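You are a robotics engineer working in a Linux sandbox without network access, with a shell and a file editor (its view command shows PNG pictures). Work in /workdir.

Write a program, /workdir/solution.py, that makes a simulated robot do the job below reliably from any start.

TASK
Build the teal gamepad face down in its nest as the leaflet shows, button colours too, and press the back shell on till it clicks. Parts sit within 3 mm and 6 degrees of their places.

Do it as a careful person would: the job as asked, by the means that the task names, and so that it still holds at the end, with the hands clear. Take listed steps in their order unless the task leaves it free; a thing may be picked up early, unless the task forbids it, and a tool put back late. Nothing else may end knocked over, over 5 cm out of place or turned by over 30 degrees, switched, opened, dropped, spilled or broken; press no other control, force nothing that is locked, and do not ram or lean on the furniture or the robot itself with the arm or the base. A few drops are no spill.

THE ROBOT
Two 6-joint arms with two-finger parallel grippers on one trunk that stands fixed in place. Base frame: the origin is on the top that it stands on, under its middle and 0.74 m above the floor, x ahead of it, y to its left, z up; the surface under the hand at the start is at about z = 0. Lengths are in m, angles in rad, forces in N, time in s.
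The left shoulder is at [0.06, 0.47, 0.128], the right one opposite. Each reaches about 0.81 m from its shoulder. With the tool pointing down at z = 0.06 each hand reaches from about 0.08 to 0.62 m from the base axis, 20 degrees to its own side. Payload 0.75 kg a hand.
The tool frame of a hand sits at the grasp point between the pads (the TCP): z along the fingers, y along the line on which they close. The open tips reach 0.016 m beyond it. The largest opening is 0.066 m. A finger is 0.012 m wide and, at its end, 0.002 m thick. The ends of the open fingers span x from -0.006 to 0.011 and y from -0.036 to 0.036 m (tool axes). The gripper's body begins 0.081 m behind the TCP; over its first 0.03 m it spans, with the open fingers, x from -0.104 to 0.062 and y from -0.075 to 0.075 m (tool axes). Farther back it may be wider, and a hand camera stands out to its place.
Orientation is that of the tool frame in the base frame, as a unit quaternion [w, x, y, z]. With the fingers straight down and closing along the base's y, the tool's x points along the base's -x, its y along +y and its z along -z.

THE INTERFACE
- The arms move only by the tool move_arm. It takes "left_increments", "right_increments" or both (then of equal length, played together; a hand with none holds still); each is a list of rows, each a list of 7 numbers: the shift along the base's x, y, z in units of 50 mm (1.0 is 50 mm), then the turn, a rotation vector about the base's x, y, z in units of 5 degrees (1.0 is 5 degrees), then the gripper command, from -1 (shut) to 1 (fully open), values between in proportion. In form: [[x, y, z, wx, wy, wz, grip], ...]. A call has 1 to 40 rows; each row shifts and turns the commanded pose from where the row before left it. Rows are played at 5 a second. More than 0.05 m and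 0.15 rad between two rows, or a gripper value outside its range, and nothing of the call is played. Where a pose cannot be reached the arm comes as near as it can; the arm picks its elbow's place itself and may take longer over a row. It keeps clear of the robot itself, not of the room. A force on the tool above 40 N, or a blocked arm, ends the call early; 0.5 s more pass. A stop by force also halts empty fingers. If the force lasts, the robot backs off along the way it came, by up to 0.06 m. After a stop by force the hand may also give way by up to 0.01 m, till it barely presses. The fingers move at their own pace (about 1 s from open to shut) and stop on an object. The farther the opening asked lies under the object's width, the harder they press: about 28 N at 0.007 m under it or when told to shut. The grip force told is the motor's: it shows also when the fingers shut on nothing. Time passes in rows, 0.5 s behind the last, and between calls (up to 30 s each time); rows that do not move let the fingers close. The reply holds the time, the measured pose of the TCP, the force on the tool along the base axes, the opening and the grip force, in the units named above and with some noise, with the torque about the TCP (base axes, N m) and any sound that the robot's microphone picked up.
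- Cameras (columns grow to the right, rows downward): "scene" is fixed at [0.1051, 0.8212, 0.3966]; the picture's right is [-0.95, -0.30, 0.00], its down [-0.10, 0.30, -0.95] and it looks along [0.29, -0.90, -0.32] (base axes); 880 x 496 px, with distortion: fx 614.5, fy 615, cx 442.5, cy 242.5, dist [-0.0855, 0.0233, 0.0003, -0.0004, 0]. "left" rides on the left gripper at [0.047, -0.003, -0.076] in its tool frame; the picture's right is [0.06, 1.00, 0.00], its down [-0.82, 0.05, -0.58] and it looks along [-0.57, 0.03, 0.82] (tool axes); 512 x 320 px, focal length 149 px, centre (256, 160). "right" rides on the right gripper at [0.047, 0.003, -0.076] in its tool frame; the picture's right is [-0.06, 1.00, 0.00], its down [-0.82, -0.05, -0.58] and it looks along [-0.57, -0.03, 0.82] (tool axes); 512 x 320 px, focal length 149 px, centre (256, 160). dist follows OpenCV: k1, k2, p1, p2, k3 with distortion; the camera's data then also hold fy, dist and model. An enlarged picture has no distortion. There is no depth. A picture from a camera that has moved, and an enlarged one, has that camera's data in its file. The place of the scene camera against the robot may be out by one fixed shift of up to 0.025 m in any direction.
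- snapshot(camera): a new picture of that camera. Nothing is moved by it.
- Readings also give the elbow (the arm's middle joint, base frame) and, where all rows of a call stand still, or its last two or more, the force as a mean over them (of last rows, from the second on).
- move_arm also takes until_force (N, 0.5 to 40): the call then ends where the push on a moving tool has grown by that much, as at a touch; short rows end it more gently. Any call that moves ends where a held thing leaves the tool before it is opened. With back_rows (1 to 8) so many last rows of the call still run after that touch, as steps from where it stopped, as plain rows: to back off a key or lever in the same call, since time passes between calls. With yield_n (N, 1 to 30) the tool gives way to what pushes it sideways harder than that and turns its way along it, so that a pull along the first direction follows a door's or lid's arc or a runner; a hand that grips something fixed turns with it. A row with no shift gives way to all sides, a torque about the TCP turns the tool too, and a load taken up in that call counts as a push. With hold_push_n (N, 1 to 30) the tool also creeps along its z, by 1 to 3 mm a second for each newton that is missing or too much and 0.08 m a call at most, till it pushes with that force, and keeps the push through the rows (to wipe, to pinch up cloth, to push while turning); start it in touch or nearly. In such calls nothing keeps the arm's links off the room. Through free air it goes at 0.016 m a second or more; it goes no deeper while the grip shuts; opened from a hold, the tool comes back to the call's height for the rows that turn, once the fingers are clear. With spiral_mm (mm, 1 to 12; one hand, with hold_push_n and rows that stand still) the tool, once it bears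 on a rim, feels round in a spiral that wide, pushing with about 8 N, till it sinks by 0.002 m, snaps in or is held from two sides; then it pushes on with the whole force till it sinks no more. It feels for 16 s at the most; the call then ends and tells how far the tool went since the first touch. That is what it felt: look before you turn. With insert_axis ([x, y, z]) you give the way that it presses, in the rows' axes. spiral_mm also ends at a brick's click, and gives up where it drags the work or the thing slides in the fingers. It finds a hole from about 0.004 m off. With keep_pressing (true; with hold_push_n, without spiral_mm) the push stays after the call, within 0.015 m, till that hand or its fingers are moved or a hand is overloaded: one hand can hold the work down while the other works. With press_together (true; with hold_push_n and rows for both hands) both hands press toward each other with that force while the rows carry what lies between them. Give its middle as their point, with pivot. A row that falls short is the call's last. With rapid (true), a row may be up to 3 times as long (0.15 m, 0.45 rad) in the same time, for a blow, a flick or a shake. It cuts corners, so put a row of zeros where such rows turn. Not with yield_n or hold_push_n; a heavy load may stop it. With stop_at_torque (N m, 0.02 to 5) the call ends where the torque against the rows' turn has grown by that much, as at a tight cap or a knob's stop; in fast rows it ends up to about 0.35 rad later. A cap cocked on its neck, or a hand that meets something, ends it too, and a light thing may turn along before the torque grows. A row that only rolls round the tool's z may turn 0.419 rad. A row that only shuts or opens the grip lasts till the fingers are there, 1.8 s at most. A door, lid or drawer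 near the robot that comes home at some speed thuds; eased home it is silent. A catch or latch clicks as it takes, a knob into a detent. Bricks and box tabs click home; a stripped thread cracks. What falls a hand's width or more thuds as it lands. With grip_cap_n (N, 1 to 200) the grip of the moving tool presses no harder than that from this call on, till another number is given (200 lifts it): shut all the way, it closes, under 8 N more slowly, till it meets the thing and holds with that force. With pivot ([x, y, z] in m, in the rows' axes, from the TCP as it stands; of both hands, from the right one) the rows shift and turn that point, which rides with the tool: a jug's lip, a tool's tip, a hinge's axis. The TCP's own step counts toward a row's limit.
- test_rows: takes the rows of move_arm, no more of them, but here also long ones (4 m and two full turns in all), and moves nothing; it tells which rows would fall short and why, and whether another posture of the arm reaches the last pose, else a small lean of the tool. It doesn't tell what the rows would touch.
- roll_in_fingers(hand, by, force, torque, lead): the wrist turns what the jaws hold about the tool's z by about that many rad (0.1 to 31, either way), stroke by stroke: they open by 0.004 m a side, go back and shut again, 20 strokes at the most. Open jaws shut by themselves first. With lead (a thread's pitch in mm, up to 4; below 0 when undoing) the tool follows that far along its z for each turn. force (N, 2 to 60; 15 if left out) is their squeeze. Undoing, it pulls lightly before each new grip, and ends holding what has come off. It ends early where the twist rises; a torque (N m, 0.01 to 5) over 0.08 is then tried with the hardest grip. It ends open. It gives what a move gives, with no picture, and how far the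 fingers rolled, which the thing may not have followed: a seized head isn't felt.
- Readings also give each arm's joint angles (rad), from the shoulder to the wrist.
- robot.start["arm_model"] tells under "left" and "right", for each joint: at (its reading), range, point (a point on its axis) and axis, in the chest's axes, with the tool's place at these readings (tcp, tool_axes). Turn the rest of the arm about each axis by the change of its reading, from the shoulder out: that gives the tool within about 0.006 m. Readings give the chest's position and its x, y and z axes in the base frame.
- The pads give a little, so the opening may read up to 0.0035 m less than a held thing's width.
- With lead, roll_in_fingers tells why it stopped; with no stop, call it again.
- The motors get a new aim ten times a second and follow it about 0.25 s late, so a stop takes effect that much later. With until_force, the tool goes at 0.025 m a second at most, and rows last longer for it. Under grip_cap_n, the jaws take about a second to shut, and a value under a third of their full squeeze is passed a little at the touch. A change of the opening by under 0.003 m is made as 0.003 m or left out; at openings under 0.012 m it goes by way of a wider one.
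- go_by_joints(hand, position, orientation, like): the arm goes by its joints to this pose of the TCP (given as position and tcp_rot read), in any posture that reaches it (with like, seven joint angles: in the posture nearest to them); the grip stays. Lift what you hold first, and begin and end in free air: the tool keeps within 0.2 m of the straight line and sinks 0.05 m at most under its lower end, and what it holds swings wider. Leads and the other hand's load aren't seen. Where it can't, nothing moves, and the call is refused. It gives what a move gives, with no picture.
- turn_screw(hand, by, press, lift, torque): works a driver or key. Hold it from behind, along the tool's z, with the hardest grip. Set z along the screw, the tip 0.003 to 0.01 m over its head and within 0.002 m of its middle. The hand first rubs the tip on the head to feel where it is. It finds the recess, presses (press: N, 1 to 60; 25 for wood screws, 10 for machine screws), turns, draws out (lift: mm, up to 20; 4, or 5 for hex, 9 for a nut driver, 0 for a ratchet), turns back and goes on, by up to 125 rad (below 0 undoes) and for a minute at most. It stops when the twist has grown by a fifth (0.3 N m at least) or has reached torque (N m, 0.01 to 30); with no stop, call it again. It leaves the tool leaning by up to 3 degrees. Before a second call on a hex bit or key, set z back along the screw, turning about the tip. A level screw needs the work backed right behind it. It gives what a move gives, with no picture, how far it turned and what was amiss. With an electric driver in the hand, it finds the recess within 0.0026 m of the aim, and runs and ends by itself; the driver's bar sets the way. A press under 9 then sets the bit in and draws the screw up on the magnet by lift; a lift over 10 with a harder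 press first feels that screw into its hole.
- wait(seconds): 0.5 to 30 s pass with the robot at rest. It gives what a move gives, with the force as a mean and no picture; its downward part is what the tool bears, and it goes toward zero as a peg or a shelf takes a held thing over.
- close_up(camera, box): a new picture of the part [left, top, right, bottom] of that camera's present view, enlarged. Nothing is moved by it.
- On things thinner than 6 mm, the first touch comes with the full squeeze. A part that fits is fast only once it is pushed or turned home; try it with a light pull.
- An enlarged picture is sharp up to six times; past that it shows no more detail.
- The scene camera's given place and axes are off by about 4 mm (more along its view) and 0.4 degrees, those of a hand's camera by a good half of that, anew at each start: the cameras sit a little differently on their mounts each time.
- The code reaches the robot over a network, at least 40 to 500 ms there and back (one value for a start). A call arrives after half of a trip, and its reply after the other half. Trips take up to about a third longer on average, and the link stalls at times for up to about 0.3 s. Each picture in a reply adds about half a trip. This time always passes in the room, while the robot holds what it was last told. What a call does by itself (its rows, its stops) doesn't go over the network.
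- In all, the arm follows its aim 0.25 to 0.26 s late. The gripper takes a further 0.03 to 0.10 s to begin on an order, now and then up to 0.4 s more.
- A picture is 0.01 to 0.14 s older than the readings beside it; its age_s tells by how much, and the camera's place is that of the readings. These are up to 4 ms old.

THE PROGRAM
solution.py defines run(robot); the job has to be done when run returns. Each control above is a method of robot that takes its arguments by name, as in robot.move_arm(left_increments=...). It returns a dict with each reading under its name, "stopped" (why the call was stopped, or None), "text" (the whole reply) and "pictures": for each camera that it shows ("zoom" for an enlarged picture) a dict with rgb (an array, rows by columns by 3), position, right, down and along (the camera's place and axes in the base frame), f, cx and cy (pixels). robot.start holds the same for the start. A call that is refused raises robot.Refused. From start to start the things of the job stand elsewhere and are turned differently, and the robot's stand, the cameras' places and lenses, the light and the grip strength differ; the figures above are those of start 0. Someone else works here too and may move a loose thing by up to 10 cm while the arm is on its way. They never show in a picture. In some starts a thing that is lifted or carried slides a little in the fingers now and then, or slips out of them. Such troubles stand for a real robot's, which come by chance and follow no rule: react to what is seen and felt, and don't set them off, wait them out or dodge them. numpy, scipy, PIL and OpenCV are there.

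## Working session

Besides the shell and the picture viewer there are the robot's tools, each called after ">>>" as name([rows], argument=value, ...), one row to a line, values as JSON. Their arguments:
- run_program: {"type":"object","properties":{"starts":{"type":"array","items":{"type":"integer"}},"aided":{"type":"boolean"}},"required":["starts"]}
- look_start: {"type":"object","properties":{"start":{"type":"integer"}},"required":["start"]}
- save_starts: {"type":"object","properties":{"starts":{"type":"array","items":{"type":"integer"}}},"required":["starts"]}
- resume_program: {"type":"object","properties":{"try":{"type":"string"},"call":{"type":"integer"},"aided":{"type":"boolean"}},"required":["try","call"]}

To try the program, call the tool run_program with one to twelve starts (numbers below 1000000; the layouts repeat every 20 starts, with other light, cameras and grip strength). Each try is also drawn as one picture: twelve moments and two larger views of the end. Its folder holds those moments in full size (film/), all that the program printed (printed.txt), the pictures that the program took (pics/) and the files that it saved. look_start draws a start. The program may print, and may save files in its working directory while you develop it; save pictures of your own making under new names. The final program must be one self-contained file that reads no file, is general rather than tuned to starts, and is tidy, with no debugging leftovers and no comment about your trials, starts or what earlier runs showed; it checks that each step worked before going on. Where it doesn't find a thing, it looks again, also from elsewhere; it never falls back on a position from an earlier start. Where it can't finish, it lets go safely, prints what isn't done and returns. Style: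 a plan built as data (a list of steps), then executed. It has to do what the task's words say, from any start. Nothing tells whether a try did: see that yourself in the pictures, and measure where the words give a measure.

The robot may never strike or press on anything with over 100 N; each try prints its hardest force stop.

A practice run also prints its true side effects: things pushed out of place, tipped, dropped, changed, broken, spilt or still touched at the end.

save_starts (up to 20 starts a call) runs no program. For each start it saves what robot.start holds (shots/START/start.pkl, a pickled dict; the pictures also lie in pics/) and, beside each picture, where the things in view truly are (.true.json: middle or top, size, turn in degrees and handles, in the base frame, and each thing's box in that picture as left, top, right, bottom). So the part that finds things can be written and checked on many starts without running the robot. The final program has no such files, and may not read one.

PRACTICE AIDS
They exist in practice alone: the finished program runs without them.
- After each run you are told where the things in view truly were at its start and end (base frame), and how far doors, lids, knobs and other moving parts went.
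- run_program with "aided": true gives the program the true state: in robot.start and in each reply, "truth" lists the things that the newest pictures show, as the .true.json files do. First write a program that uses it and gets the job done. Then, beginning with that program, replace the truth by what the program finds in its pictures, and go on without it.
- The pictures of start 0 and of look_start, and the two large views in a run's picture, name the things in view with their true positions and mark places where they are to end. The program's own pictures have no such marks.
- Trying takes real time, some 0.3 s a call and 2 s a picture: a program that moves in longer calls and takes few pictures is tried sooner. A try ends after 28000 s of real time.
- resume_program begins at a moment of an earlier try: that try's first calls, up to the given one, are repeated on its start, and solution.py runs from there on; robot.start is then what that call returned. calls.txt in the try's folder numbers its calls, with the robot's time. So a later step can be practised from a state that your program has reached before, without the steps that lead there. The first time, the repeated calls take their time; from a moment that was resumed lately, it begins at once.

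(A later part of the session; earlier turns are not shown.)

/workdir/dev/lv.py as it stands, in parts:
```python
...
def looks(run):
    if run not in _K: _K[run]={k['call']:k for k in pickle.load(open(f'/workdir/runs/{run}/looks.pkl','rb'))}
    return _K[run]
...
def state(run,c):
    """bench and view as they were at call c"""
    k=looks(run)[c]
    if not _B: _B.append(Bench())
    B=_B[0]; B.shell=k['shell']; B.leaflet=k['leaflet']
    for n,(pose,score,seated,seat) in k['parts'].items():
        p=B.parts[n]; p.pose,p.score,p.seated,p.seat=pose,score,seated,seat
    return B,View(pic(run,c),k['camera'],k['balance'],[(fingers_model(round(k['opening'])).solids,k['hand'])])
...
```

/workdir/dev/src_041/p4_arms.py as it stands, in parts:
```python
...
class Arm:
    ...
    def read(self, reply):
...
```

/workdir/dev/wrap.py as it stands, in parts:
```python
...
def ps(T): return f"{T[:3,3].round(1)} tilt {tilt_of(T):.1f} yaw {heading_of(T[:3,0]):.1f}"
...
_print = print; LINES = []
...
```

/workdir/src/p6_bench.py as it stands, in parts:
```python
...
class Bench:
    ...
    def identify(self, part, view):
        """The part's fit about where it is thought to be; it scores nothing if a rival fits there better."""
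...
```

View /workdir/v/a.png

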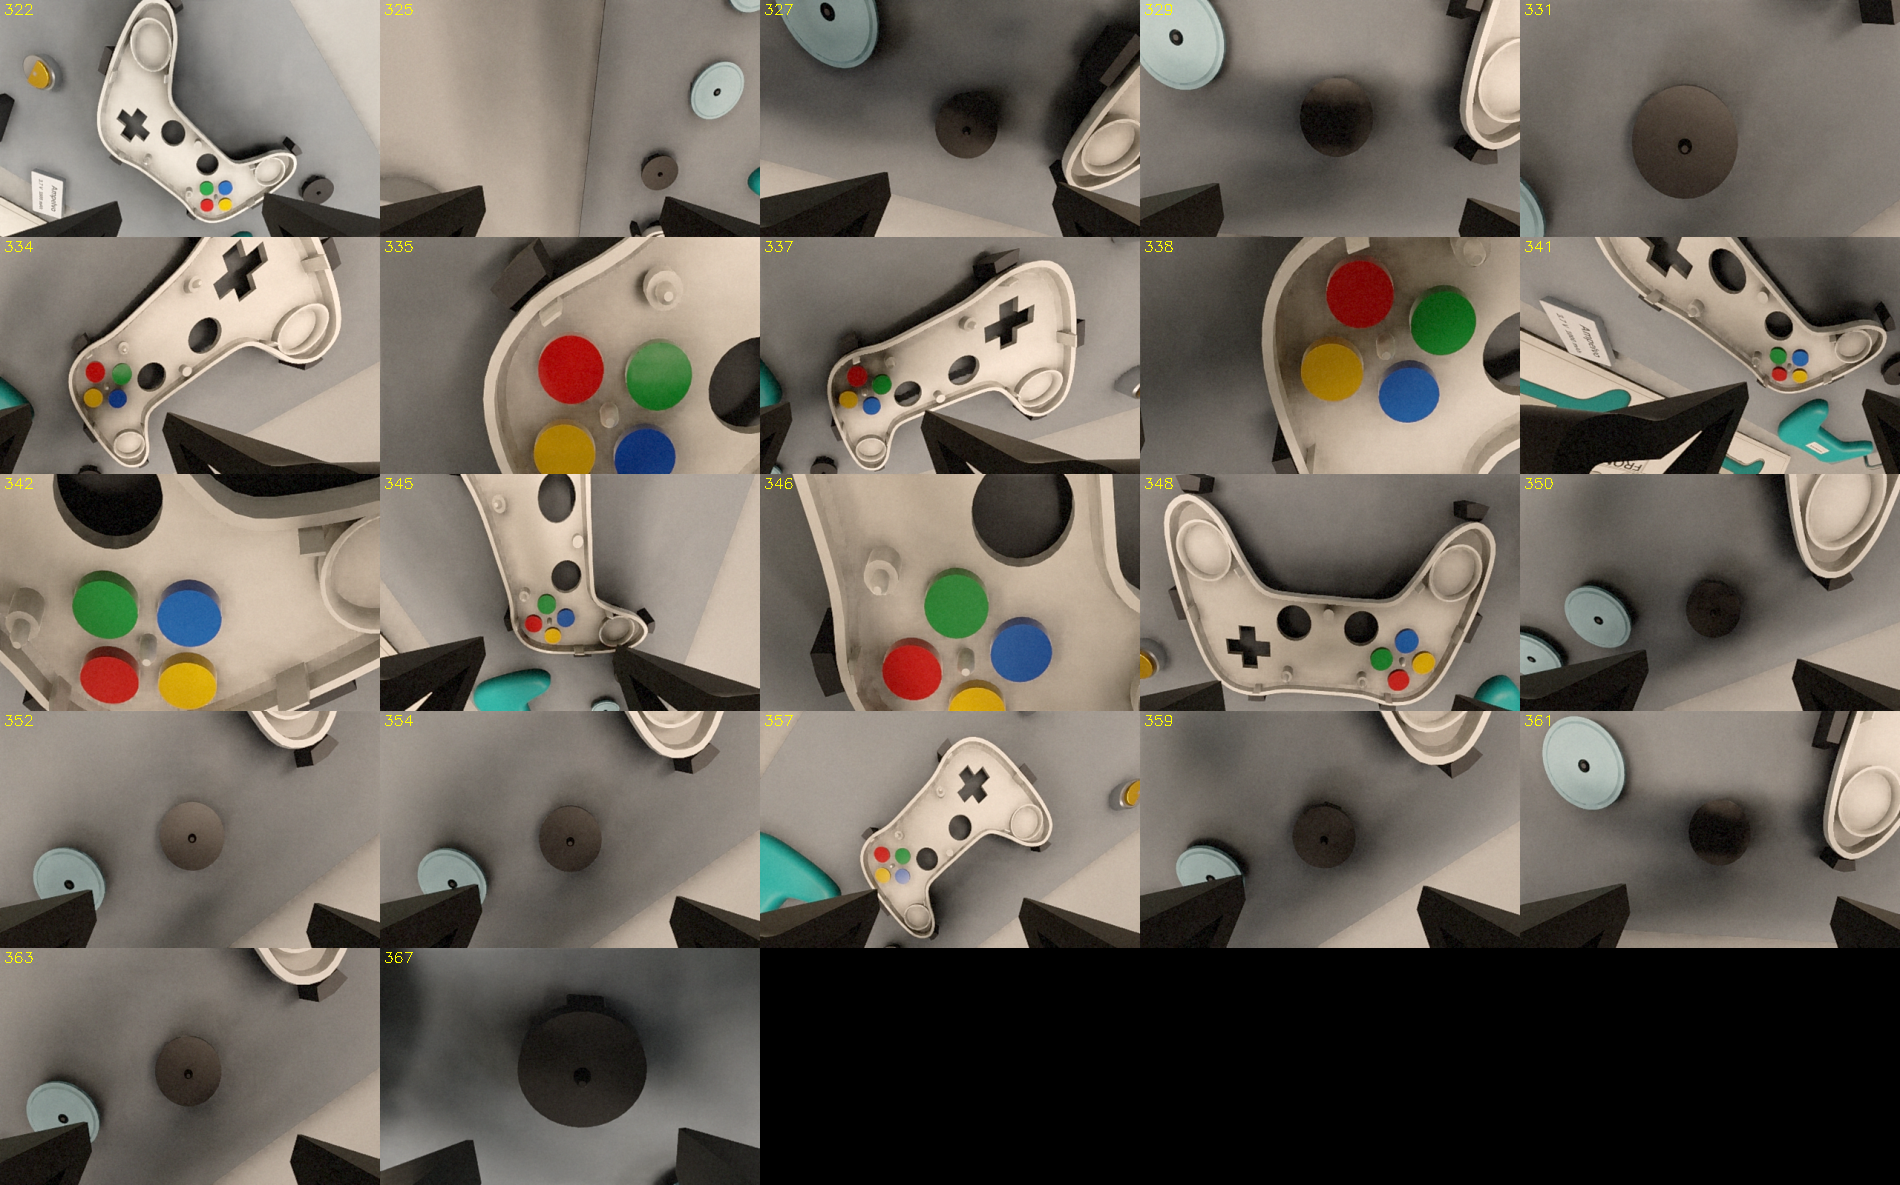

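```bash
cd /workdir/dev; sed -n 30,60p lv.py; sed -n 160,262p ../src/p5_planning.py; grep -n "def every_turn" -A16 ../src/*.py; cat > c6.py <<'E'
from lv import *
from lv import _print
import replay; replay.refine=replay._refine
n=0
for d in sorted(glob.glob('/workdir/runs/04[02]*/looks.pkl')+glob.glob('/workdir/runs/034*/looks.pkl')):
    run=d.split('/')[-2]; txt=open(f'/workdir/runs/{run}/dev.txt').read().split('\n')
    cur=None
    for l in txt:
        if '=====' in l: cur=l.split('===== ')[1]
        if cur=='cross' and 'located' in l:
            c=int(l[1:].split()[0])
            if c not in looks(run): continue
            B,v=state(run,c); p=B.parts['cross']; out=[]
            for fallen in (False,True):
                p.fallen=fallen; f=B.identify(p,v); out.append(f"{ps(f.pose)} s{f.score:.2f}")
            p.fallen=False
            _print(run,c,' | '.join(out),flush=True)
E
python3 c6.py
```

```text
def builder(run,c):
    class R: start=unpack_reply(pickle.load(open(f'/workdir/runs/{run}/log.pkl','rb'))['start'])
    b=Builder(R); B,v=state(run,c); b.bench=B
    for k in sorted(looks(run)):
        if k<=c:
            L=looks(run)[k]; a=[a for a in b.arms if a.side==L['arm']][0]
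            a.offsets,a.mount,a.angles,a.opening,a.grip=L['offsets'],L['mount'],L['angles'],L['opening'],L['grip']
    return b,v
class Part:
    name: str
    model: Model
    grips: list
    rests: list                 # (handicap, turns) in which it may be found lying
    ways: int                   # in how many ways round it fits its seat
    entry: float                # how far above its seat it first meets the shell
    release: float = 0.0        # how far above its seat it is let go
    seat: np.ndarray = None     # in the front shell's frame
    stand: np.ndarray = None    # where it can be set down, if it doesn't stand on a flat top
    on_edge: np.ndarray = None  # how it is stood half way, when it has to be turned over
    lifted: Model = None        # its looks in the hand, if they differ
    captive: bool = False       # drawn out of its seat again, it would take the shell along
    covering: bool = False      # in its seat it hides earlier parts
    pose: np.ndarray = None     # None while it isn't known, or in a hand
    score: float = 0.0          # how well it was seen there
    last_place: np.ndarray = None
    seated: bool = False
    doubted: bool = False       # something has fallen since it was seen in its seat
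    fallen: bool = False        # it may lie anyhow and on anything
    stopovers: int = 0          # how often it has been set down to be taken anew

    def lose(self, place):
        self.pose, self.score, self.last_place = None, 0.0, place

    def nearby_seat(self, shell, pose):
        """The part's seat, if in this pose the part is some way in it."""
        seat = shell @ self.seat if self.captive else spun_like(shell @ self.seat, pose)
        offset = gap(pose, seat)
        inside = norm(offset[:2]) < 9 and offset[2] < self.entry + 3 + 7 * self.captive and norm(offset[3:]) < 0.45
        return seat if inside else None

    def seats(self, shell):
        return shell @ self.seat @ turned(Z, np.arange(self.ways) * 360 / self.ways)


def lying(tilt, headings=(0,), spins=(0,)):
    return np.array([turned(Z, heading) @ turned(Y, tilt) @ turned(Z, spin) for heading in headings for spin in spins])


@lru_cache(None)
def every_turn(ways, symmetric):
    """All turns, about 18 degrees apart, of a thing that fits so many ways round, or is alike after any half turn."""
    spins = range(0, (180 if symmetric else 360) // ways, 18)
    return np.concatenate([lying(tilt, np.arange(0, 360, 18 / max(0.05, np.sin(np.radians(tilt)))), spins)
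                           for tilt in range(0, 91 if symmetric else 181, 18)])


def gamepad_parts():
    """The loose parts by name, in the order of the plan; the buttons get their seats from the leaflet."""
    def every(step, end=360):
        return range(0, end, step)

    def across(widths, place, leans):
        return [Grip(width, place, leans, azimuths) for width, azimuths in zip(widths, ((90, 270), (0, 180)))]

    button_grips = [Grip(14, (0, 0, 11), (-120, -5, 120), depth=2.5), Grip(14, (0, 0, 10), (-20, 0, 20), handicap=4),
                    Grip(11, (0, 0, 4), (120, 180, 240), depth=2)]
    button_rests = [(0, lying(0)), (0.03, lying(79, every(15))), (0.05, lying(180))]
    parts = [Part(f"{colour} button", button_model(colour), button_grips, button_rests, 24, STEM_LENGTH, 5)
             for colour in BUTTON_COLOURS]
    cross_grips = [Grip(30, (0, 0, 11), (-45, -15, -15), depth=2.5), Grip(30, (0, 0, 10), (-20, -15, -10), handicap=4)]
    parts.append(Part("cross", cross_model(False), cross_grips, [(0, lying(0))], 4, STEM_LENGTH, 3.5,
                      pose_of((*CROSS_HOLE, FLOOR - STEM_LENGTH)), lifted=cross_model(True)))
    pad, pad_grips = pad_model(), [Grip(35, (0, 0, 0.3), (-35, 5, 35)), Grip(35, (0, 0, 2.7), (125, 180, 235))]
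    parts += [Part(f"{side} pad", pad, pad_grips, [(0, lying(0))], 24, 4.5, 0.5, pose_of((*centre, FLOOR + 4)))
              for side, centre in (("left", CLUSTER), ("right", CROSS_HOLE))]
    motor, motor_grips = motor_model(), [Grip(22, (0, 0, 12), (-120, 5, 120), depth=2.5)]
    motor_rests = [(0, lying(0, every(15)))] + [(0.03, lying(90, [heading], every(45))) for heading in every(30)]
    parts += [Part(f"{side} motor", motor, motor_grips, motor_rests, 1, 6, 0.5, pose_of((*cup, FLOOR)))
              for side, cup in zip(("left", "right"), CUPS)]
    board_grips = across((34.8, 54.8), (-4.5, 0, 2.3), (-60, 0, 60))
    board_grips.append(Grip(57, (-11, 0, -23), (100, 180, 260), (0, 180), depth=3))
    board_rests = [(abs(tilt) / 4000, lying(tilt, every(8))) for tilt in (0, 43, 55, -66, -80)]
    parts.append(Part("main board", main_board_model(), board_grips, board_rests, 1, 7.5, 0, pose_of((-6, 0, PCB_SEAT)),
                      stand=pose_of((80, -185, STAND_TOP)), on_edge=turned(Y, -85), captive=True, covering=True))
    battery_grips = across((30, 50), (0, 0, 4.6), (-180, 0, 175))
    battery_grips.append(Grip(9, (0, 0, 4.5), (-180, 0, 175), (0, 180), depth=0, roll=90))
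    parts.append(Part("battery", battery_model(), battery_grips, [(0, lying(0, every(6, 180)))], 1, 4, 0,
                      pose_of((-10.5, 0, PCB_SEAT + PCB_THICK))))
    parts.append(Part("back shell", back_shell_model(), across((58.3,), (-5, 0, 1.5), (-40, 0, 40)),
                      [(0, lying(0, every(6)))], 1, TAB_TOP - LID_SEAT, 0, pose_of(LID_SEAT * Z), covering=True))
    return {part.name: part for part in parts}


def level(pose):
    """The pose on the bench's top that has the same place and heading."""
    return pose_of(pose[:3, 3] * (X + Y)) @ turned(Z, heading_of(pose[:3, 0]))


def resting(model, poses, places):
    """The poses, shifted so that the model's middle is over each place and its lowest point level with it."""
    poses = np.array(np.broadcast_arrays(poses, pose_of(places))[0])
    turns = poses[..., :3, :3]
    poses[..., :3, 3] = places - (turns @ model.middle) * (X + Y)
    poses[..., 2, 3] -= (turns[..., 2, :] @ model.points.T).min(-1)
    return poses


@dataclass
class Hold:
    """A planned grasp of a part by an arm."""
    arm: Arm
../src/p5_planning.py:201:def every_turn(ways, symmetric):
../src/p5_planning.py-202-    """All turns, about 18 degrees apart, of a thing that fits so many ways round, or is alike after any half turn."""
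../src/p5_planning.py-203-    spins = range(0, (180 if symmetric else 360) // ways, 18)
../src/p5_planning.py-204-    return np.concatenate([lying(tilt, np.arange(0, 360, 18 / max(0.05, np.sin(np.radians(tilt)))), spins)
../src/p5_planning.py-205-                           for tilt in range(0, 91 if symmetric else 181, 18)])
../src/p5_planning.py-206-
../src/p5_planning.py-207-
../src/p5_planning.py-208-def gamepad_parts():
../src/p5_planning.py-209-    """The loose parts by name, in the order of the plan; the buttons get their seats from the leaflet."""
../src/p5_planning.py-210-    def every(step, end=360):
../src/p5_planning.py-211-        return range(0, end, step)
../src/p5_planning.py-212-
../src/p5_planning.py-213-    def across(widths, place, leans):
../src/p5_planning.py-214-        return [Grip(width, place, leans, azimuths) for width, azimuths in zip(widths, ((90, 270), (0, 180)))]
../src/p5_planning.py-215-
../src/p5_planning.py-216-    button_grips = [Grip(14, (0, 0, 11), (-120, -5, 120), depth=2.5), Grip(14, (0, 0, 10), (-20, 0, 20), handicap=4),
../src/p5_planning.py-217-                    Grip(11, (0, 0, 4), (120, 180, 240), depth=2)]
034_start301 206 [235.4 104.9   5.9] tilt 0.1 yaw 0.1 s0.82 | [235.4 104.9   5.9] tilt 0.1 yaw 0.1 s0.82
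034_start301 234 [240.5  60.5   5.7] tilt 0.0 yaw -1.0 s0.84 | [240.5  60.5   5.7] tilt 0.0 yaw -1.0 s0.84
034_start303 180 [231.1 153.2   6.6] tilt 0.0 yaw 0.5 s0.80 | [231.1 153.2   6.6] tilt 0.0 yaw 0.5 s0.80
034_start303 189 [231.3 153.2   6.8] tilt 0.0 yaw 0.5 s0.87 | [231.3 153.2   6.8] tilt 0.0 yaw 0.5 s0.87
034_start303 201 [230.3 151.7   4.3] tilt 0.0 yaw 0.5 s0.68 | [230.3 151.7   4.3] tilt 0.0 yaw 0.5 s0.68
034_start303 212 [236.  144.5   5.2] tilt 25.5 yaw 2.0 s0.18 | [231.  129.2  24.9] tilt 124.4 yaw 4.9 s0.27
034_start303 223 [235.1 146.7   6.9] tilt 21.6 yaw -0.1 s0.29 | [235.1 146.7   6.9] tilt 21.6 yaw -0.1 s0.29
034_start303 235 [231.1 152.6   6.5] tilt 0.1 yaw 0.5 s0.76 | [231.1 152.6   6.5] tilt 0.1 yaw 0.5 s0.76
034_start303 248 [231.  152.5   6.7] tilt 0.1 yaw 0.5 s0.76 | [231.  152.5   6.7] tilt 0.1 yaw 0.5 s0.76
034_start303 260 [230.2 151.3   4.4] tilt 0.0 yaw 0.5 s0.67 | [230.2 151.3   4.4] tilt 0.0 yaw 0.5 s0.67
034_start303 293 [269.8  88.2   6.3] tilt 0.0 yaw -44.8 s0.75 | [269.8  88.2   6.3] tilt 0.0 yaw -44.8 s0.75
034_start305 215 [233.4  32.4   5.8] tilt 0.0 yaw 1.2 s0.72 | [233.4  32.4   5.8] tilt 0.0 yaw 1.2 s0.72
034_start305 241 [240.1  89.    5.7] tilt 0.0 yaw -14.4 s0.80 | [240.1  89.    5.7] tilt 0.0 yaw -14.4 s0.80
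034_start307 236 [355.8 281.2   0.7] tilt 0.1 yaw 1.0 s0.76 | [355.8 281.2   0.7] tilt 0.1 yaw 1.0 s0.76
034_start307 263 [254.4  59.5   6. ] tilt 0.0 yaw 15.4 s0.83 | [254.4  59.5   6. ] tilt 0.0 yaw 15.4 s0.83
034_start308 193 [248.2  88.1   6.7] tilt 0.1 yaw -1.2 s0.83 | [248.2  88.1   6.7] tilt 0.1 yaw -1.2 s0.83
034_start311 227 [459.3 295.9  -2. ] tilt 0.0 yaw -1.0 s0.91 | [459.3 295.9  -2. ] tilt 0.0 yaw -1.0 s0.91
034_start311 254 [255.6  89.7   6.1] tilt 0.0 yaw -44.7 s0.92 | [255.6  89.7   6.1] tilt 0.0 yaw -44.7 s0.92
034_start313 260 [184.8 188.6   6.3] tilt 0.1 yaw -0.1 s0.79 | [185.3 179.5  23.4] tilt 126.5 yaw 1.5 s0.83
034_start314 190 [203.7 173.    6.9] tilt 0.0 yaw -2.6 s0.85 | [203.7 173.    6.9] tilt 0.0 yaw -2.6 s0.85
034_start314 216 [193.1 -60.4   5.1] tilt 0.0 yaw -15.3 s0.73 | [193.1 -60.4   5.1] tilt 0.0 yaw -15.3 s0.73
040_start1006 215 [202.5   2.7   5.1] tilt 0.0 yaw 1.1 s0.97 | [202.5   2.7   5.1] tilt 0.0 yaw 1.1 s0.97
040_start1033 256 [184.8 188.7   6. ] tilt 0.0 yaw -12.2 s0.78 | [185.3 197.8  24.4] tilt 129.8 yaw -14.8 s0.81
040_start1049 196 [228.1 -23.4   4.8] tilt 0.0 yaw 0.3 s0.89 | [228.1 -23.4   4.8] tilt 0.0 yaw 0.3 s0.89
040_start1061 190 [235.  104.7   5.6] tilt 0.1 yaw -2.2 s0.77 | [235.  104.7   5.6] tilt 0.1 yaw -2.2 s0.77
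040_start1076 226 [235.4   2.9   5.5] tilt 0.0 yaw 0.9 s0.76 | [225.7   3.1  22.3] tilt 122.3 yaw 6.0 s0.77
040_start1076 253 [299.8  42.9   5.5] tilt 0.0 yaw -29.4 s0.81 | [299.8  42.9   5.5] tilt 0.0 yaw -29.4 s0.81
040_start1078 211 [242.9 133.5   5.6] tilt 0.0 yaw 1.8 s0.81 | [242.9 133.5   5.6] tilt 0.0 yaw 1.8 s0.81
040_start1078 236 [284.9  75.3   5.4] tilt 0.0 yaw 15.2 s0.88 | [284.9  75.3   5.4] tilt 0.0 yaw 15.2 s0.88
040_start1083 181 [230.9 152.6   6.9] tilt 0.0 yaw 1.2 s0.90 | [230.9 152.6   6.9] tilt 0.0 yaw 1.2 s0.90
040_start1092 250 [226.9 124.3   5.4] tilt 0.0 yaw 2.0 s0.76 | [226.9 124.3   5.4] tilt 0.0 yaw 2.0 s0.76
040_start1092 276 [285.4  75.3   5.3] tilt 0.0 yaw -0.0 s0.89 | [285.4  75.3   5.3] tilt 0.0 yaw -0.0 s0.89
040_start1096 222 [237.2   3.5   5.7] tilt 0.0 yaw -0.6 s0.83 | [237.2   3.5   5.7] tilt 0.0 yaw -0.6 s0.83
040_start1096 256 [299.5  45.7   5.1] tilt 0.0 yaw -59.2 s0.86 | [296.5  34.8  23.3] tilt 117.9 yaw -27.5 s0.88
040_start303 195 [232.1 152.6   6.8] tilt 0.0 yaw 1.0 s0.87 | [232.1 152.6   6.8] tilt 0.0 yaw 1.0 s0.87
042_start10266 190 [187.3  90.3   6.3] tilt 0.0 yaw -0.9 s0.94 | [187.3  90.3   6.3] tilt 0.0 yaw -0.9 s0.94
042_start10266 217 [388.9 -14.1   5. ] tilt 0.0 yaw 46.0 s0.72 | [388.9 -14.1   5. ] tilt 0.0 yaw 46.0 s0.72
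042_start11347 227 [355.  281.4   0.2] tilt 0.0 yaw -2.6 s0.77 | [355.  281.4   0.2] tilt 0.0 yaw -2.6 s0.77
042_start11347 255 [239.7  89.5   6. ] tilt 0.0 yaw -0.4 s0.86 | [239.7  89.5   6. ] tilt 0.0 yaw -0.4 s0.86
042_start13509 191 [229.  -22.3   5.3] tilt 0.0 yaw 0.7 s0.84 | [229.  -22.3   5.3] tilt 0.0 yaw 0.7 s0.84
042_start4120 212 [234.1 292.9   6.5] tilt 0.1 yaw -0.2 s0.85 | [234.1 292.9   6.5] tilt 0.1 yaw -0.2 s0.85
042_start4120 236 [268.6  59.6   5.1] tilt 0.0 yaw 60.6 s0.85 | [268.6  59.6   5.1] tilt 0.0 yaw 60.6 s0.85
042_start4120 350 [242.   74.6   6. ] tilt 0.0 yaw 60.9 s0.82 | [239.5  65.2  23.3] tilt 123.8 yaw 35.9 s0.85
042_start8844 243 [227.5 214.3   6.4] tilt 0.0 yaw 0.4 s0.78 | [227.3 223.6  23.6] tilt 125.2 yaw 0.7 s0.82
```

```bash
cd /workdir/dev; sed -n 146,160p ../src/p5_planning.py; sed -n 344,424p ../src/p5_planning.py; sed -n 1,94p ../src/p6_bench.py; cat x_drop.py
```

```text
    """A way to take a part: across `width`, with the fingertips `depth` past `place` in the part's frame.

    Without a depth, the leading corner of the fingertips comes level with `place`.
    """
    width: float
    place: tuple
    leans: tuple                # against the part's own axis: from, at best, to
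    azimuths: tuple = None      # None for a round part
    depth: float = None
    handicap: float = 0.0
    roll: float = 0.0           # 90 takes the part by its top and its underside


@dataclass(eq=False)
class Part:

def seating_cost(part, grasp):
    """A part is set in less surely by a hand that leans far, or whose camera can't see how a small part leans."""
    blind = np.clip(grasp[..., 2, 0] * 12, 0, 3) * (part.model.radius < 20)
    return np.where(clears_bench(grasp), (np.maximum(0, 180 - tilt_of(grasp) - 20) / 8) ** 2 + blind, np.inf)


def onward_costs(part, arms, starts, seats, terrain):
    """What it would cost to take the part from each start to its seat, or else to stand it up elsewhere."""
    costs = np.full(len(starts), np.inf)
    for arm, grip in product(arms, part.grips if len(starts) else []):
        grasps, own = grasps_of(grip, starts[0], 1 if grip.azimuths else 2)
        goal = part.on_edge if part.on_edge is not None and tilt_of(starts[0]) > 110 else np.eye(4)
        usable = clears_bench(goal @ grasps) & clears_bench(starts[0] @ grasps)
        grasps, own = grasps[usable], own[usable]
        if len(grasps):
            hands = seats[::max(1, len(seats) // 12), None] @ grasps
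            at_seat = np.minimum(strain(arm, hands) + seating_cost(part, grasps), 12)
            at_seat[at_seat < 12] += tightness(terrain.clearance(hands[at_seat < 12], min(grip.width + 5, WIDEST)))
            own = own + np.minimum(at_seat.min(0), 12)
            good = np.argsort(own)[:48]
            totals = strain(arm, starts[:, None] @ grasps[good]) + own[good]
            clearance = terrain.clearance(starts @ grasps[good[totals.argmin(1)]], min(grip.width + 8, WIDEST))
            costs = np.minimum(costs, totals.min(1) + tightness(clearance))
    return costs


def righted(model, grasp):
    """The most upright poses, over a top at z = 0, in which a hand can let go of a part; and their costs.

    From there the part tips the rest of the way by itself. It may be held a little high, so that the hand can lean far.
    """
    leans, rolls = combinations(np.arange(-70, 51, 5), (0, -25, 25))
    poses = resting(model, turned(X, rolls) @ hand_pose((0, 0, 0), 0, leans) @ inv(grasp), np.zeros(3))
    hands = poses @ grasp
    lifts = np.maximum(0, 9 - hands[:, 2, 3] - (hands[:, 2, :3] @ hand_points(WIDEST)[1].T).min(1))
    costs = np.maximum(tilt_of(poses) / 8, tilt_of(poses) - 63) + lifts / 4 + abs(rolls) / 10 + 50 * (lifts > 22)
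    return [(poses[k], lifts[k], costs[k]) for k in np.argsort(costs)[:3]]


def stopovers(part, arms, bench, terrain):
    """For best_transfer: the ways to set a part down where either arm can take it anew."""
    places = grid(range(150, 460, 15), range(-300, 301, 15))
    far = np.max([np.linalg.norm(places - arm.chain.shoulder, axis=1) for arm in arms], axis=0)
    places = places[np.argsort(far + 3 * np.maximum(0, 200 - places[:, 0]))]

    def fitting(pose, step, among):
        """For each place and heading: the part resting there like this, and whether it has a flat top to itself."""
        poses = resting(part.model, turned(Z, np.arange(0, 360, step)) @ pose, np.zeros(3))
        outlines = (part.model.footing @ poses[:, :3, :3].swapaxes(1, 2) + poses[:, None, :3, 3]) + among[:, None, None]
        grounds = terrain.height(outlines).min(-1)
        free = (terrain.height(outlines, 12).max(-1) < grounds + 0.5) & (grounds < BOARD_TOP + 1)
        return pose_of(among[:, None] + grounds[..., None] * Z) @ poses, free

    def spread(pose, step, among=places):
        poses, free = fitting(pose, step, among)
        chosen = np.flatnonzero(free.any(1))[:42:3]
        return poses[chosen][free[chosen]]

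    roomy = places[fitting(bench.shell, 15, places)[1].any(1)][:42]
    groups = [(spread(bench.shell, 15) if part.stand is None else bench.shell @ part.stand @ turned(Z, [0, 180]), 0)]
    tilt = 0 if part.pose is None else tilt_of(part.pose)
    if tilt > 30:
        groups.append((spread(part.pose, 30), 12))
    if tilt > 110 and part.on_edge is not None:
        groups.append((spread(part.on_edge, 15), 0))
    seats = raised(part.seats(bench.shell), part.release)
    targets = np.concatenate([group for group, _ in groups])
    costs = np.concatenate([onward_costs(part, arms, group, seats, terrain) + extra for group, extra in groups])

    def targets_for(grasp):
        """Besides those, any part can be let go as nearly upright as the hand can hold it."""
        options = [(targets, np.where(clears_bench(targets @ grasp), costs, np.inf))]
        for pose, lift, cost in righted(part.model, grasp):
            anywhere = raised(spread(pose, 30, roomy), lift)
            options.append((anywhere, np.full(len(anywhere), 41 + cost)))
        return map(np.concatenate, zip(*options))

    return targets_for




# -------------------------------------------------------------------------------- bench

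SURE, DOUBTFUL = 0.7, 0.5       # scores of a fit


class Bench:
    """What is known of the things on the bench, and how to find them in a view."""

    def __init__(self):
        self.shell_model, self.leaflet_model = front_shell_model(), leaflet_model()
        self.shell_fittings, self.board_fittings, self.stand = shell_fittings(), board_fittings(), leaflet_stand()
        self.pole = [prism(circle(60, corners=12), 0, 600)]
        self.shell = None           # the pose of the front shell and its work board
        self.leaflet = None
        self.parts = gamepad_parts()

    def things(self, without=None):
        """(solids, pose) of everything whose place is known."""
        things = [(self.pole, np.eye(4)),
                  (self.shell_model.solids + self.shell_fittings + self.board_fittings, self.shell)]
        if self.leaflet is not None:
            things.append((self.stand, self.leaflet))
        return things + [self.body_of(part) for part in self.known_parts(without)]

    def known_parts(self, without=None):
        return [part for part in self.parts.values() if part is not without and part.pose is not None]

    def body_of(self, part):
        return part.model.solids, self.shell @ part.seat if part.seated else part.pose

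    def nest(self):
        """The fixed things that stand high enough to hide a part."""
        tall = [solid for solid in self.board_fittings if solid.points[:, 2].max() > FLOOR]
        return [(self.shell_model.solids + self.shell_fittings + tall, self.shell)]

    def terrain(self, without=None, layer=0):
        """The heights of the things; a layer stands for what may lie about unseen."""
        if self.shell is None:
            return Terrain([(self.pole + [prism(rectangle(400, 600, (400, 0)), 0, 90)], np.eye(4))])
        things = self.things(without)
        if self.leaflet is None:
            leaflet_zone = Solid(np.vstack([grid((135, 400), (-350, 350)), grid((235, 400), (-350, 350), 270)]))
            things.append(([leaflet_zone], self.shell))
        return Terrain(things, layer)

    def ground(self, point):
        """The height of the flat top under a point."""
        tops = [solid for solid in self.board_fittings + self.shell_model.solids if solid.points[:, 2].max() <= FLOOR]
        spans = [solid.span(apply(inv(self.shell), point * (X + Y)), Z) for solid in tops]
        return max([0] + [leave for enter, leave in spans if enter < leave])

    def slopes(self, point, radius):
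        """How a thing of this size may be tipped there: not at all, or outward over the work board's edge."""
        yield np.eye(4)
        local = apply(inv(self.shell), point)[:2]
        beyond = abs(local) - BOARD_HALF
        if abs(beyond.max()) < radius + 3:
            outward = self.shell[:3, beyond.argmax()] * np.sign(local[beyond.argmax()])
            yield turned(np.cross(Z, outward), min(26, 390 / radius))

    def spot_shell(self, view):
        """The best fit of the front shell anywhere in a view."""
        def guesses_at(pixel):
            return [(0, resting(self.shell_model, lying(0, range(0, 360, 6)), view.point_at(pixel, FLOOR) - 3 * Z))]

        return best_of(detect(self.shell_model, view, guesses_at, (20, 20, 20), 5))

    def closed(self):
        """Whether the back shell lies on the front shell and hides it."""
        lid = self.parts["back shell"].pose
        return lid is not None and norm(gap(lid, self.shell)[:2]) < 60

    def on_shell(self, part):
        """Whether a loose part reaches over the front shell's floor."""
        floor = Terrain([(self.shell_model.solids, self.shell)])
        return bool((floor.height(apply(part.pose, part.model.footing)) > 0).any())

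    def exposed(self, part):
        """Whether a part in its seat has no other one over its middle."""
        others = Terrain([self.body_of(other) for other in self.parts.values() if other.seated and other is not part])
        middle = apply(self.shell @ part.seat, part.model.middle)
        return others.height(middle) < middle[2]

    def shell_view(self, view, load=()):
        """The view with all that may hide the front shell's edges."""
        seated = [self.body_of(part) for part in self.parts.values() if part.seated]
        return view.among([(self.shell_fittings, self.shell), *seated, *load])

    def part_view(self, view, part):
        """The view with all that may hide this part."""
        others = [other for other in self.known_parts(without=part) if other.seated or other.model.radius > 50]
        return view.among(self.nest() + [self.body_of(other) for other in others])

# ===== drop statistics =====
DROP = dict(armed=False)
_play = Arm.play
def play(self, aims, rests=1):
    if DROP['armed'] and self.load and len(aims) > 3:
        DROP['armed'] = False
        k = int(DROP['rng'].integers(1, len(aims)))
        tools = self.chain.forward(np.array([self.aim, *aims])) @ inv(TIP); rows = []
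        for n, (before, after) in enumerate(zip(tools, tools[1:])):
            step = gap(after, before); count = int(max(norm(step[:3]) / 48, norm(step[3:]) / 0.145)) + 1
            g = -1.0 if n < k else min(1.0, 2*(self.opening+10)/WIDEST-1)
            rows += [(np.r_[step[:3] / 50, np.degrees(step[3:]) / 5] / count).tolist() + [g]] * count
            if n > k+1: break
        self.read(self.robot.move_arm(**{f"{self.side}_increments": rows[-40:]}))
        self.aim = aims[n]; self.way = np.zeros(6)
        say('DROPPED at', self.pose[:3, 3].round())
        raise Trouble('test drop')
    return _play(self, aims, rests)
Arm.play = play
def experiment(robot):
    b = Builder(robot); B = b.bench
    DROP['rng'] = np.random.default_rng(int(abs(robot.start['left_position'][0]*1e4)+abs(robot.start['right_position'][1]*1e4)))
    for step in PLAN[:4]:
        if not b.attempt(*step): return
    names = ['cross', 'left pad', 'battery', 'main board', 'back shell']
    for name in names:
        part = B.parts[name]; say('=====', name)
        try:
            for n in range(5):
                if part.pose is None or not b.confirm(part): say('LOST', name); break
                if n == 4: break
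                load = b.pick(part); arm = load.hold.arm; DROP['armed'] = True
                try: b.travel(arm, raised(B.shell @ part.seat @ inv(load.held), part.entry+18) if load.final else raised(load.target @ inv(load.held), 25))
                except Trouble: pass
                if DROP['armed']: DROP['armed'] = False; b.clear_hands(); continue
                arm.load = None; here = arm.pose[:3, 3]*(X+Y); part.lose(here)
                for off in ((0, 0, 10), (40, 60, 10), (40, -60, 10), (-50, 0, 10)):
                    for a in b.visits(here+off, [(230, 20, None)]):
                        v = a.look(here+off+grid((-90, 90), (-90, 90))); say('view', len(LOG))
                        for fit in B.spot(part, v):
                            if fit.score > DOUBTFUL: B.note(part, fit)
                    if part.score > SURE: break
                say('landed', name, ps(part.pose) if part.pose is not None else None, f'{part.score:.2f}')
            else: continue
            if part.pose is None:
                for a in b.visits(here+10*Z, [(170, 25, None), (170, 30, 90), (170, 30, -90), (200, 5, None)]):
                    a.look(here+grid((-70, 70), (-70, 70))); say('extra', len(LOG))
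        except Trouble as t:
            print('T', name, t)
            try: b.clear_hands()
            except Trouble as t: print('T2', t); return
```

```bash
cd /workdir; grep -H "landed\|LOST" runs/*/dev.txt | sed 's/runs\///; s/\/dev.txt//' | cut -c1-120 | awk '{print}' | grep -i "cross\|back shell"; echo; grep -l "left the" runs/*/printed.txt | wc -l; for f in runs/0[1-4]*/dev.txt; do awk -v f=$f '/=====/{cur=$4" "$5} />>>.*(left the tool|left the fingers)/{print f, cur}' $f; done | awk '{print $2,$3}' | sort | uniq -c; cat dev/x_stress.py
```

```text
025_start100:[79 199s] landed cross [268.9 196.3   5.7] tilt 0.6 yaw -1.4 0.79
025_start100:[85 215s] LOST cross
025_start100:[318 635s] landed back shell [359.1  65.5  35.3] tilt 3.4 yaw 0.4 0.90
025_start100:[360 696s] landed back shell [416.3 173.3   6.3] tilt 0.3 yaw 42.3 0.91
025_start100:[376 718s] landed back shell [403.2 146.3   6.1] tilt 0.4 yaw 38.2 0.88
025_start101:[79 248s] landed cross [263.8  60.1   5.7] tilt 0.7 yaw 2.1 0.81
025_start101:[108 314s] landed cross [320.5 -41.5  29.7] tilt 1.6 yaw 1.8 0.70
025_start101:[114 335s] LOST cross
025_start101:[308 761s] landed back shell [442.3 141.1   7.5] tilt 0.4 yaw -0.4 0.89
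025_start101:[324 789s] landed back shell [400.1  55.9  21.9] tilt 15.6 yaw -0.4 0.85
025_start101:[342 820s] landed back shell [393.6  40.2  21.5] tilt 23.1 yaw -0.8 0.88
025_start101:[364 867s] landed back shell [391.   26.9  -4.1] tilt 24.0 yaw 4.1 0.50
025_start101:[370 888s] LOST back shell
025_start102:[84 243s] landed cross [216.9  39.4   5.6] tilt 0.5 yaw 0.3 0.86
025_start102:[99 269s] landed cross [216.5  37.5   6. ] tilt 0.2 yaw 0.7 0.83
025_start102:[116 296s] landed cross [216.3  35.3   6.3] tilt 0.6 yaw 0.2 0.78
025_start102:[133 322s] landed cross [214.   35.6   6.2] tilt 0.2 yaw 0.8 0.77
025_start102:[313 684s] landed back shell [372.4  76.3   6.6] tilt 1.0 yaw -0.7 0.86
025_start102:[329 710s] landed back shell [323.  -61.1  22.9] tilt 25.9 yaw 3.5 0.84
025_start102:[351 752s] landed back shell [328.1 -50.4  28. ] tilt 7.0 yaw 15.8 0.57
025_start103:[81 258s] landed cross [238.8 117.4   5.7] tilt 0.1 yaw 3.9 0.75
025_start103:[97 288s] landed cross [244.6  97.4   5.6] tilt 1.2 yaw 1.4 0.84
025_start103:[127 352s] landed cross [277.7  32.2  31.2] tilt 3.4 yaw 2.0 0.68
025_start103:[133 365s] LOST cross
025_start103:[357 862s] landed back shell [404.   24.3  -2.2] tilt 17.3 yaw 13.7 0.60
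025_start103:[363 878s] LOST back shell
025_start104:[78 233s] landed cross [343.2 -36.9  26. ] tilt 16.0 yaw -9.2 0.71
025_start104:[103 292s] landed cross [348.9 -43.7  17.6] tilt 2.3 yaw 3.6 0.51
025_start104:[109 316s] LOST cross
025_start104:[284 646s] landed back shell [383.1  89.2  22.4] tilt 22.9 yaw -0.7 0.85
025_start105:[76 229s] landed cross [233.4  33.8   7. ] tilt 0.5 yaw 0.4 0.85
025_start105:[92 254s] landed cross [236.5  58.2   6.4] tilt 1.4 yaw 0.2 0.88
025_start105:[108 279s] landed cross [237.1  60.8   6.3] tilt 1.3 yaw 0.2 0.83
025_start105:[130 318s] landed cross None 0.00
025_start105:[130 318s] LOST cross
025_start105:[231 537s] landed back shell [385.7 -14.3  23.7] tilt 22.3 yaw -0.1 0.78
025_start105:[248 572s] landed back shell [374.8 -22.6  24.2] tilt 24.7 yaw 2.6 0.95
025_start105:[264 602s] landed back shell [355.7 -72.3  37. ] tilt 8.4 yaw -1.9 0.93
025_start105:[279 628s] landed back shell [360.3 -80.1  32.9] tilt 11.2 yaw -4.8 0.94
025_start106:[87 252s] landed cross [309.7  -0.8  26.2] tilt 5.7 yaw -6.2 0.80
025_start106:[282 766s] landed back shell [388.  196.6   8.6] tilt 0.3 yaw 0.7 0.94
025_start106:[297 790s] landed back shell [376.2 199.7   8.5] tilt 0.4 yaw 11.8 0.93
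025_start106:[313 816s] landed back shell [366.2 201.7   8.6] tilt 0.3 yaw 15.9 0.93
025_start106:[328 840s] landed back shell [367.1 200.1   8.3] tilt 0.2 yaw 15.4 0.93
025_start107:[80 214s] landed cross [250.4 -13.5   6. ] tilt 2.3 yaw -0.1 0.79
025_start107:[100 248s] landed cross [336.9 -72.1  26.5] tilt 2.1 yaw 6.0 0.75
025_start107:[117 276s] landed cross [340.1 -76.9  25.9] tilt 17.6 yaw -2.8 0.79
025_start107:[132 303s] landed cross [335.6 -73.7  26.3] tilt 0.7 yaw -7.7 0.84
025_start107:[246 503s] landed back shell [431.8 135.1   6.8] tilt 1.4 yaw 0.0 0.91
025_start107:[262 526s] landed back shell [426.1 121.2   6.9] tilt 1.5 yaw -0.1 0.91
025_start107:[279 551s] landed back shell [374.4  -4.7  25. ] tilt 25.5 yaw 5.7 0.86

26
      9 back shell
      5 battery 
      1 left motor
      4 left pad
     16 main board
      4 right pad

# ===== stress: open the fingers for a moment during chosen carries =====
DROP = dict(armed=False, todo=[])
_getattr = Logged.__getattr__
def __getattr__(s, name):
    call = _getattr(s, name)
    if name != 'move_arm': return call
    def go(**k):
        (key, rows), = k.items()
        if DROP['armed'] and len(rows) > 4:
            DROP['armed'] = False; arm = DROP['arm']; n = int(DROP['rng'].integers(1, len(rows)-1)); rows = [list(r) for r in rows]
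            while len(rows) < min(40, n+8): rows.append([0.0]*6+[rows[-1][6]])
            for r in rows[n:n+4]: r[6] = min(1.0, 2*(arm.opening+10)/WIDEST-1)
            say('DROP', arm.load.part.name, n, len(rows)); DROP['todo'].remove(arm.load.part.name)
            k = {key: rows}
        return call(**k)
    return go
Logged.__getattr__ = __getattr__
_travel = Builder.travel
def travel(self, arm, goal, exact=False):
    for other in self.arms:
        if other is not arm: self.park(other)
    DROP['armed'] = bool(arm.load and arm.load.part.name in DROP['todo']); DROP['arm'] = arm
    try: _travel(self, arm, goal, exact)
    finally: DROP['armed'] = False
Builder.travel = travel
def experiment(robot):
    rng = DROP['rng'] = np.random.default_rng(int(abs(robot.start['left_position'][0]*1e4)+abs(robot.start['right_position'][1]*1e4)))
    DROP['todo'] = ['main board', 'back shell'] + [str(n) for n in rng.choice(['left pad', 'right pad', 'left motor', 'right motor', 'battery', 'battery'], 1)]
    say('todo', DROP['todo']); _run(robot)
```

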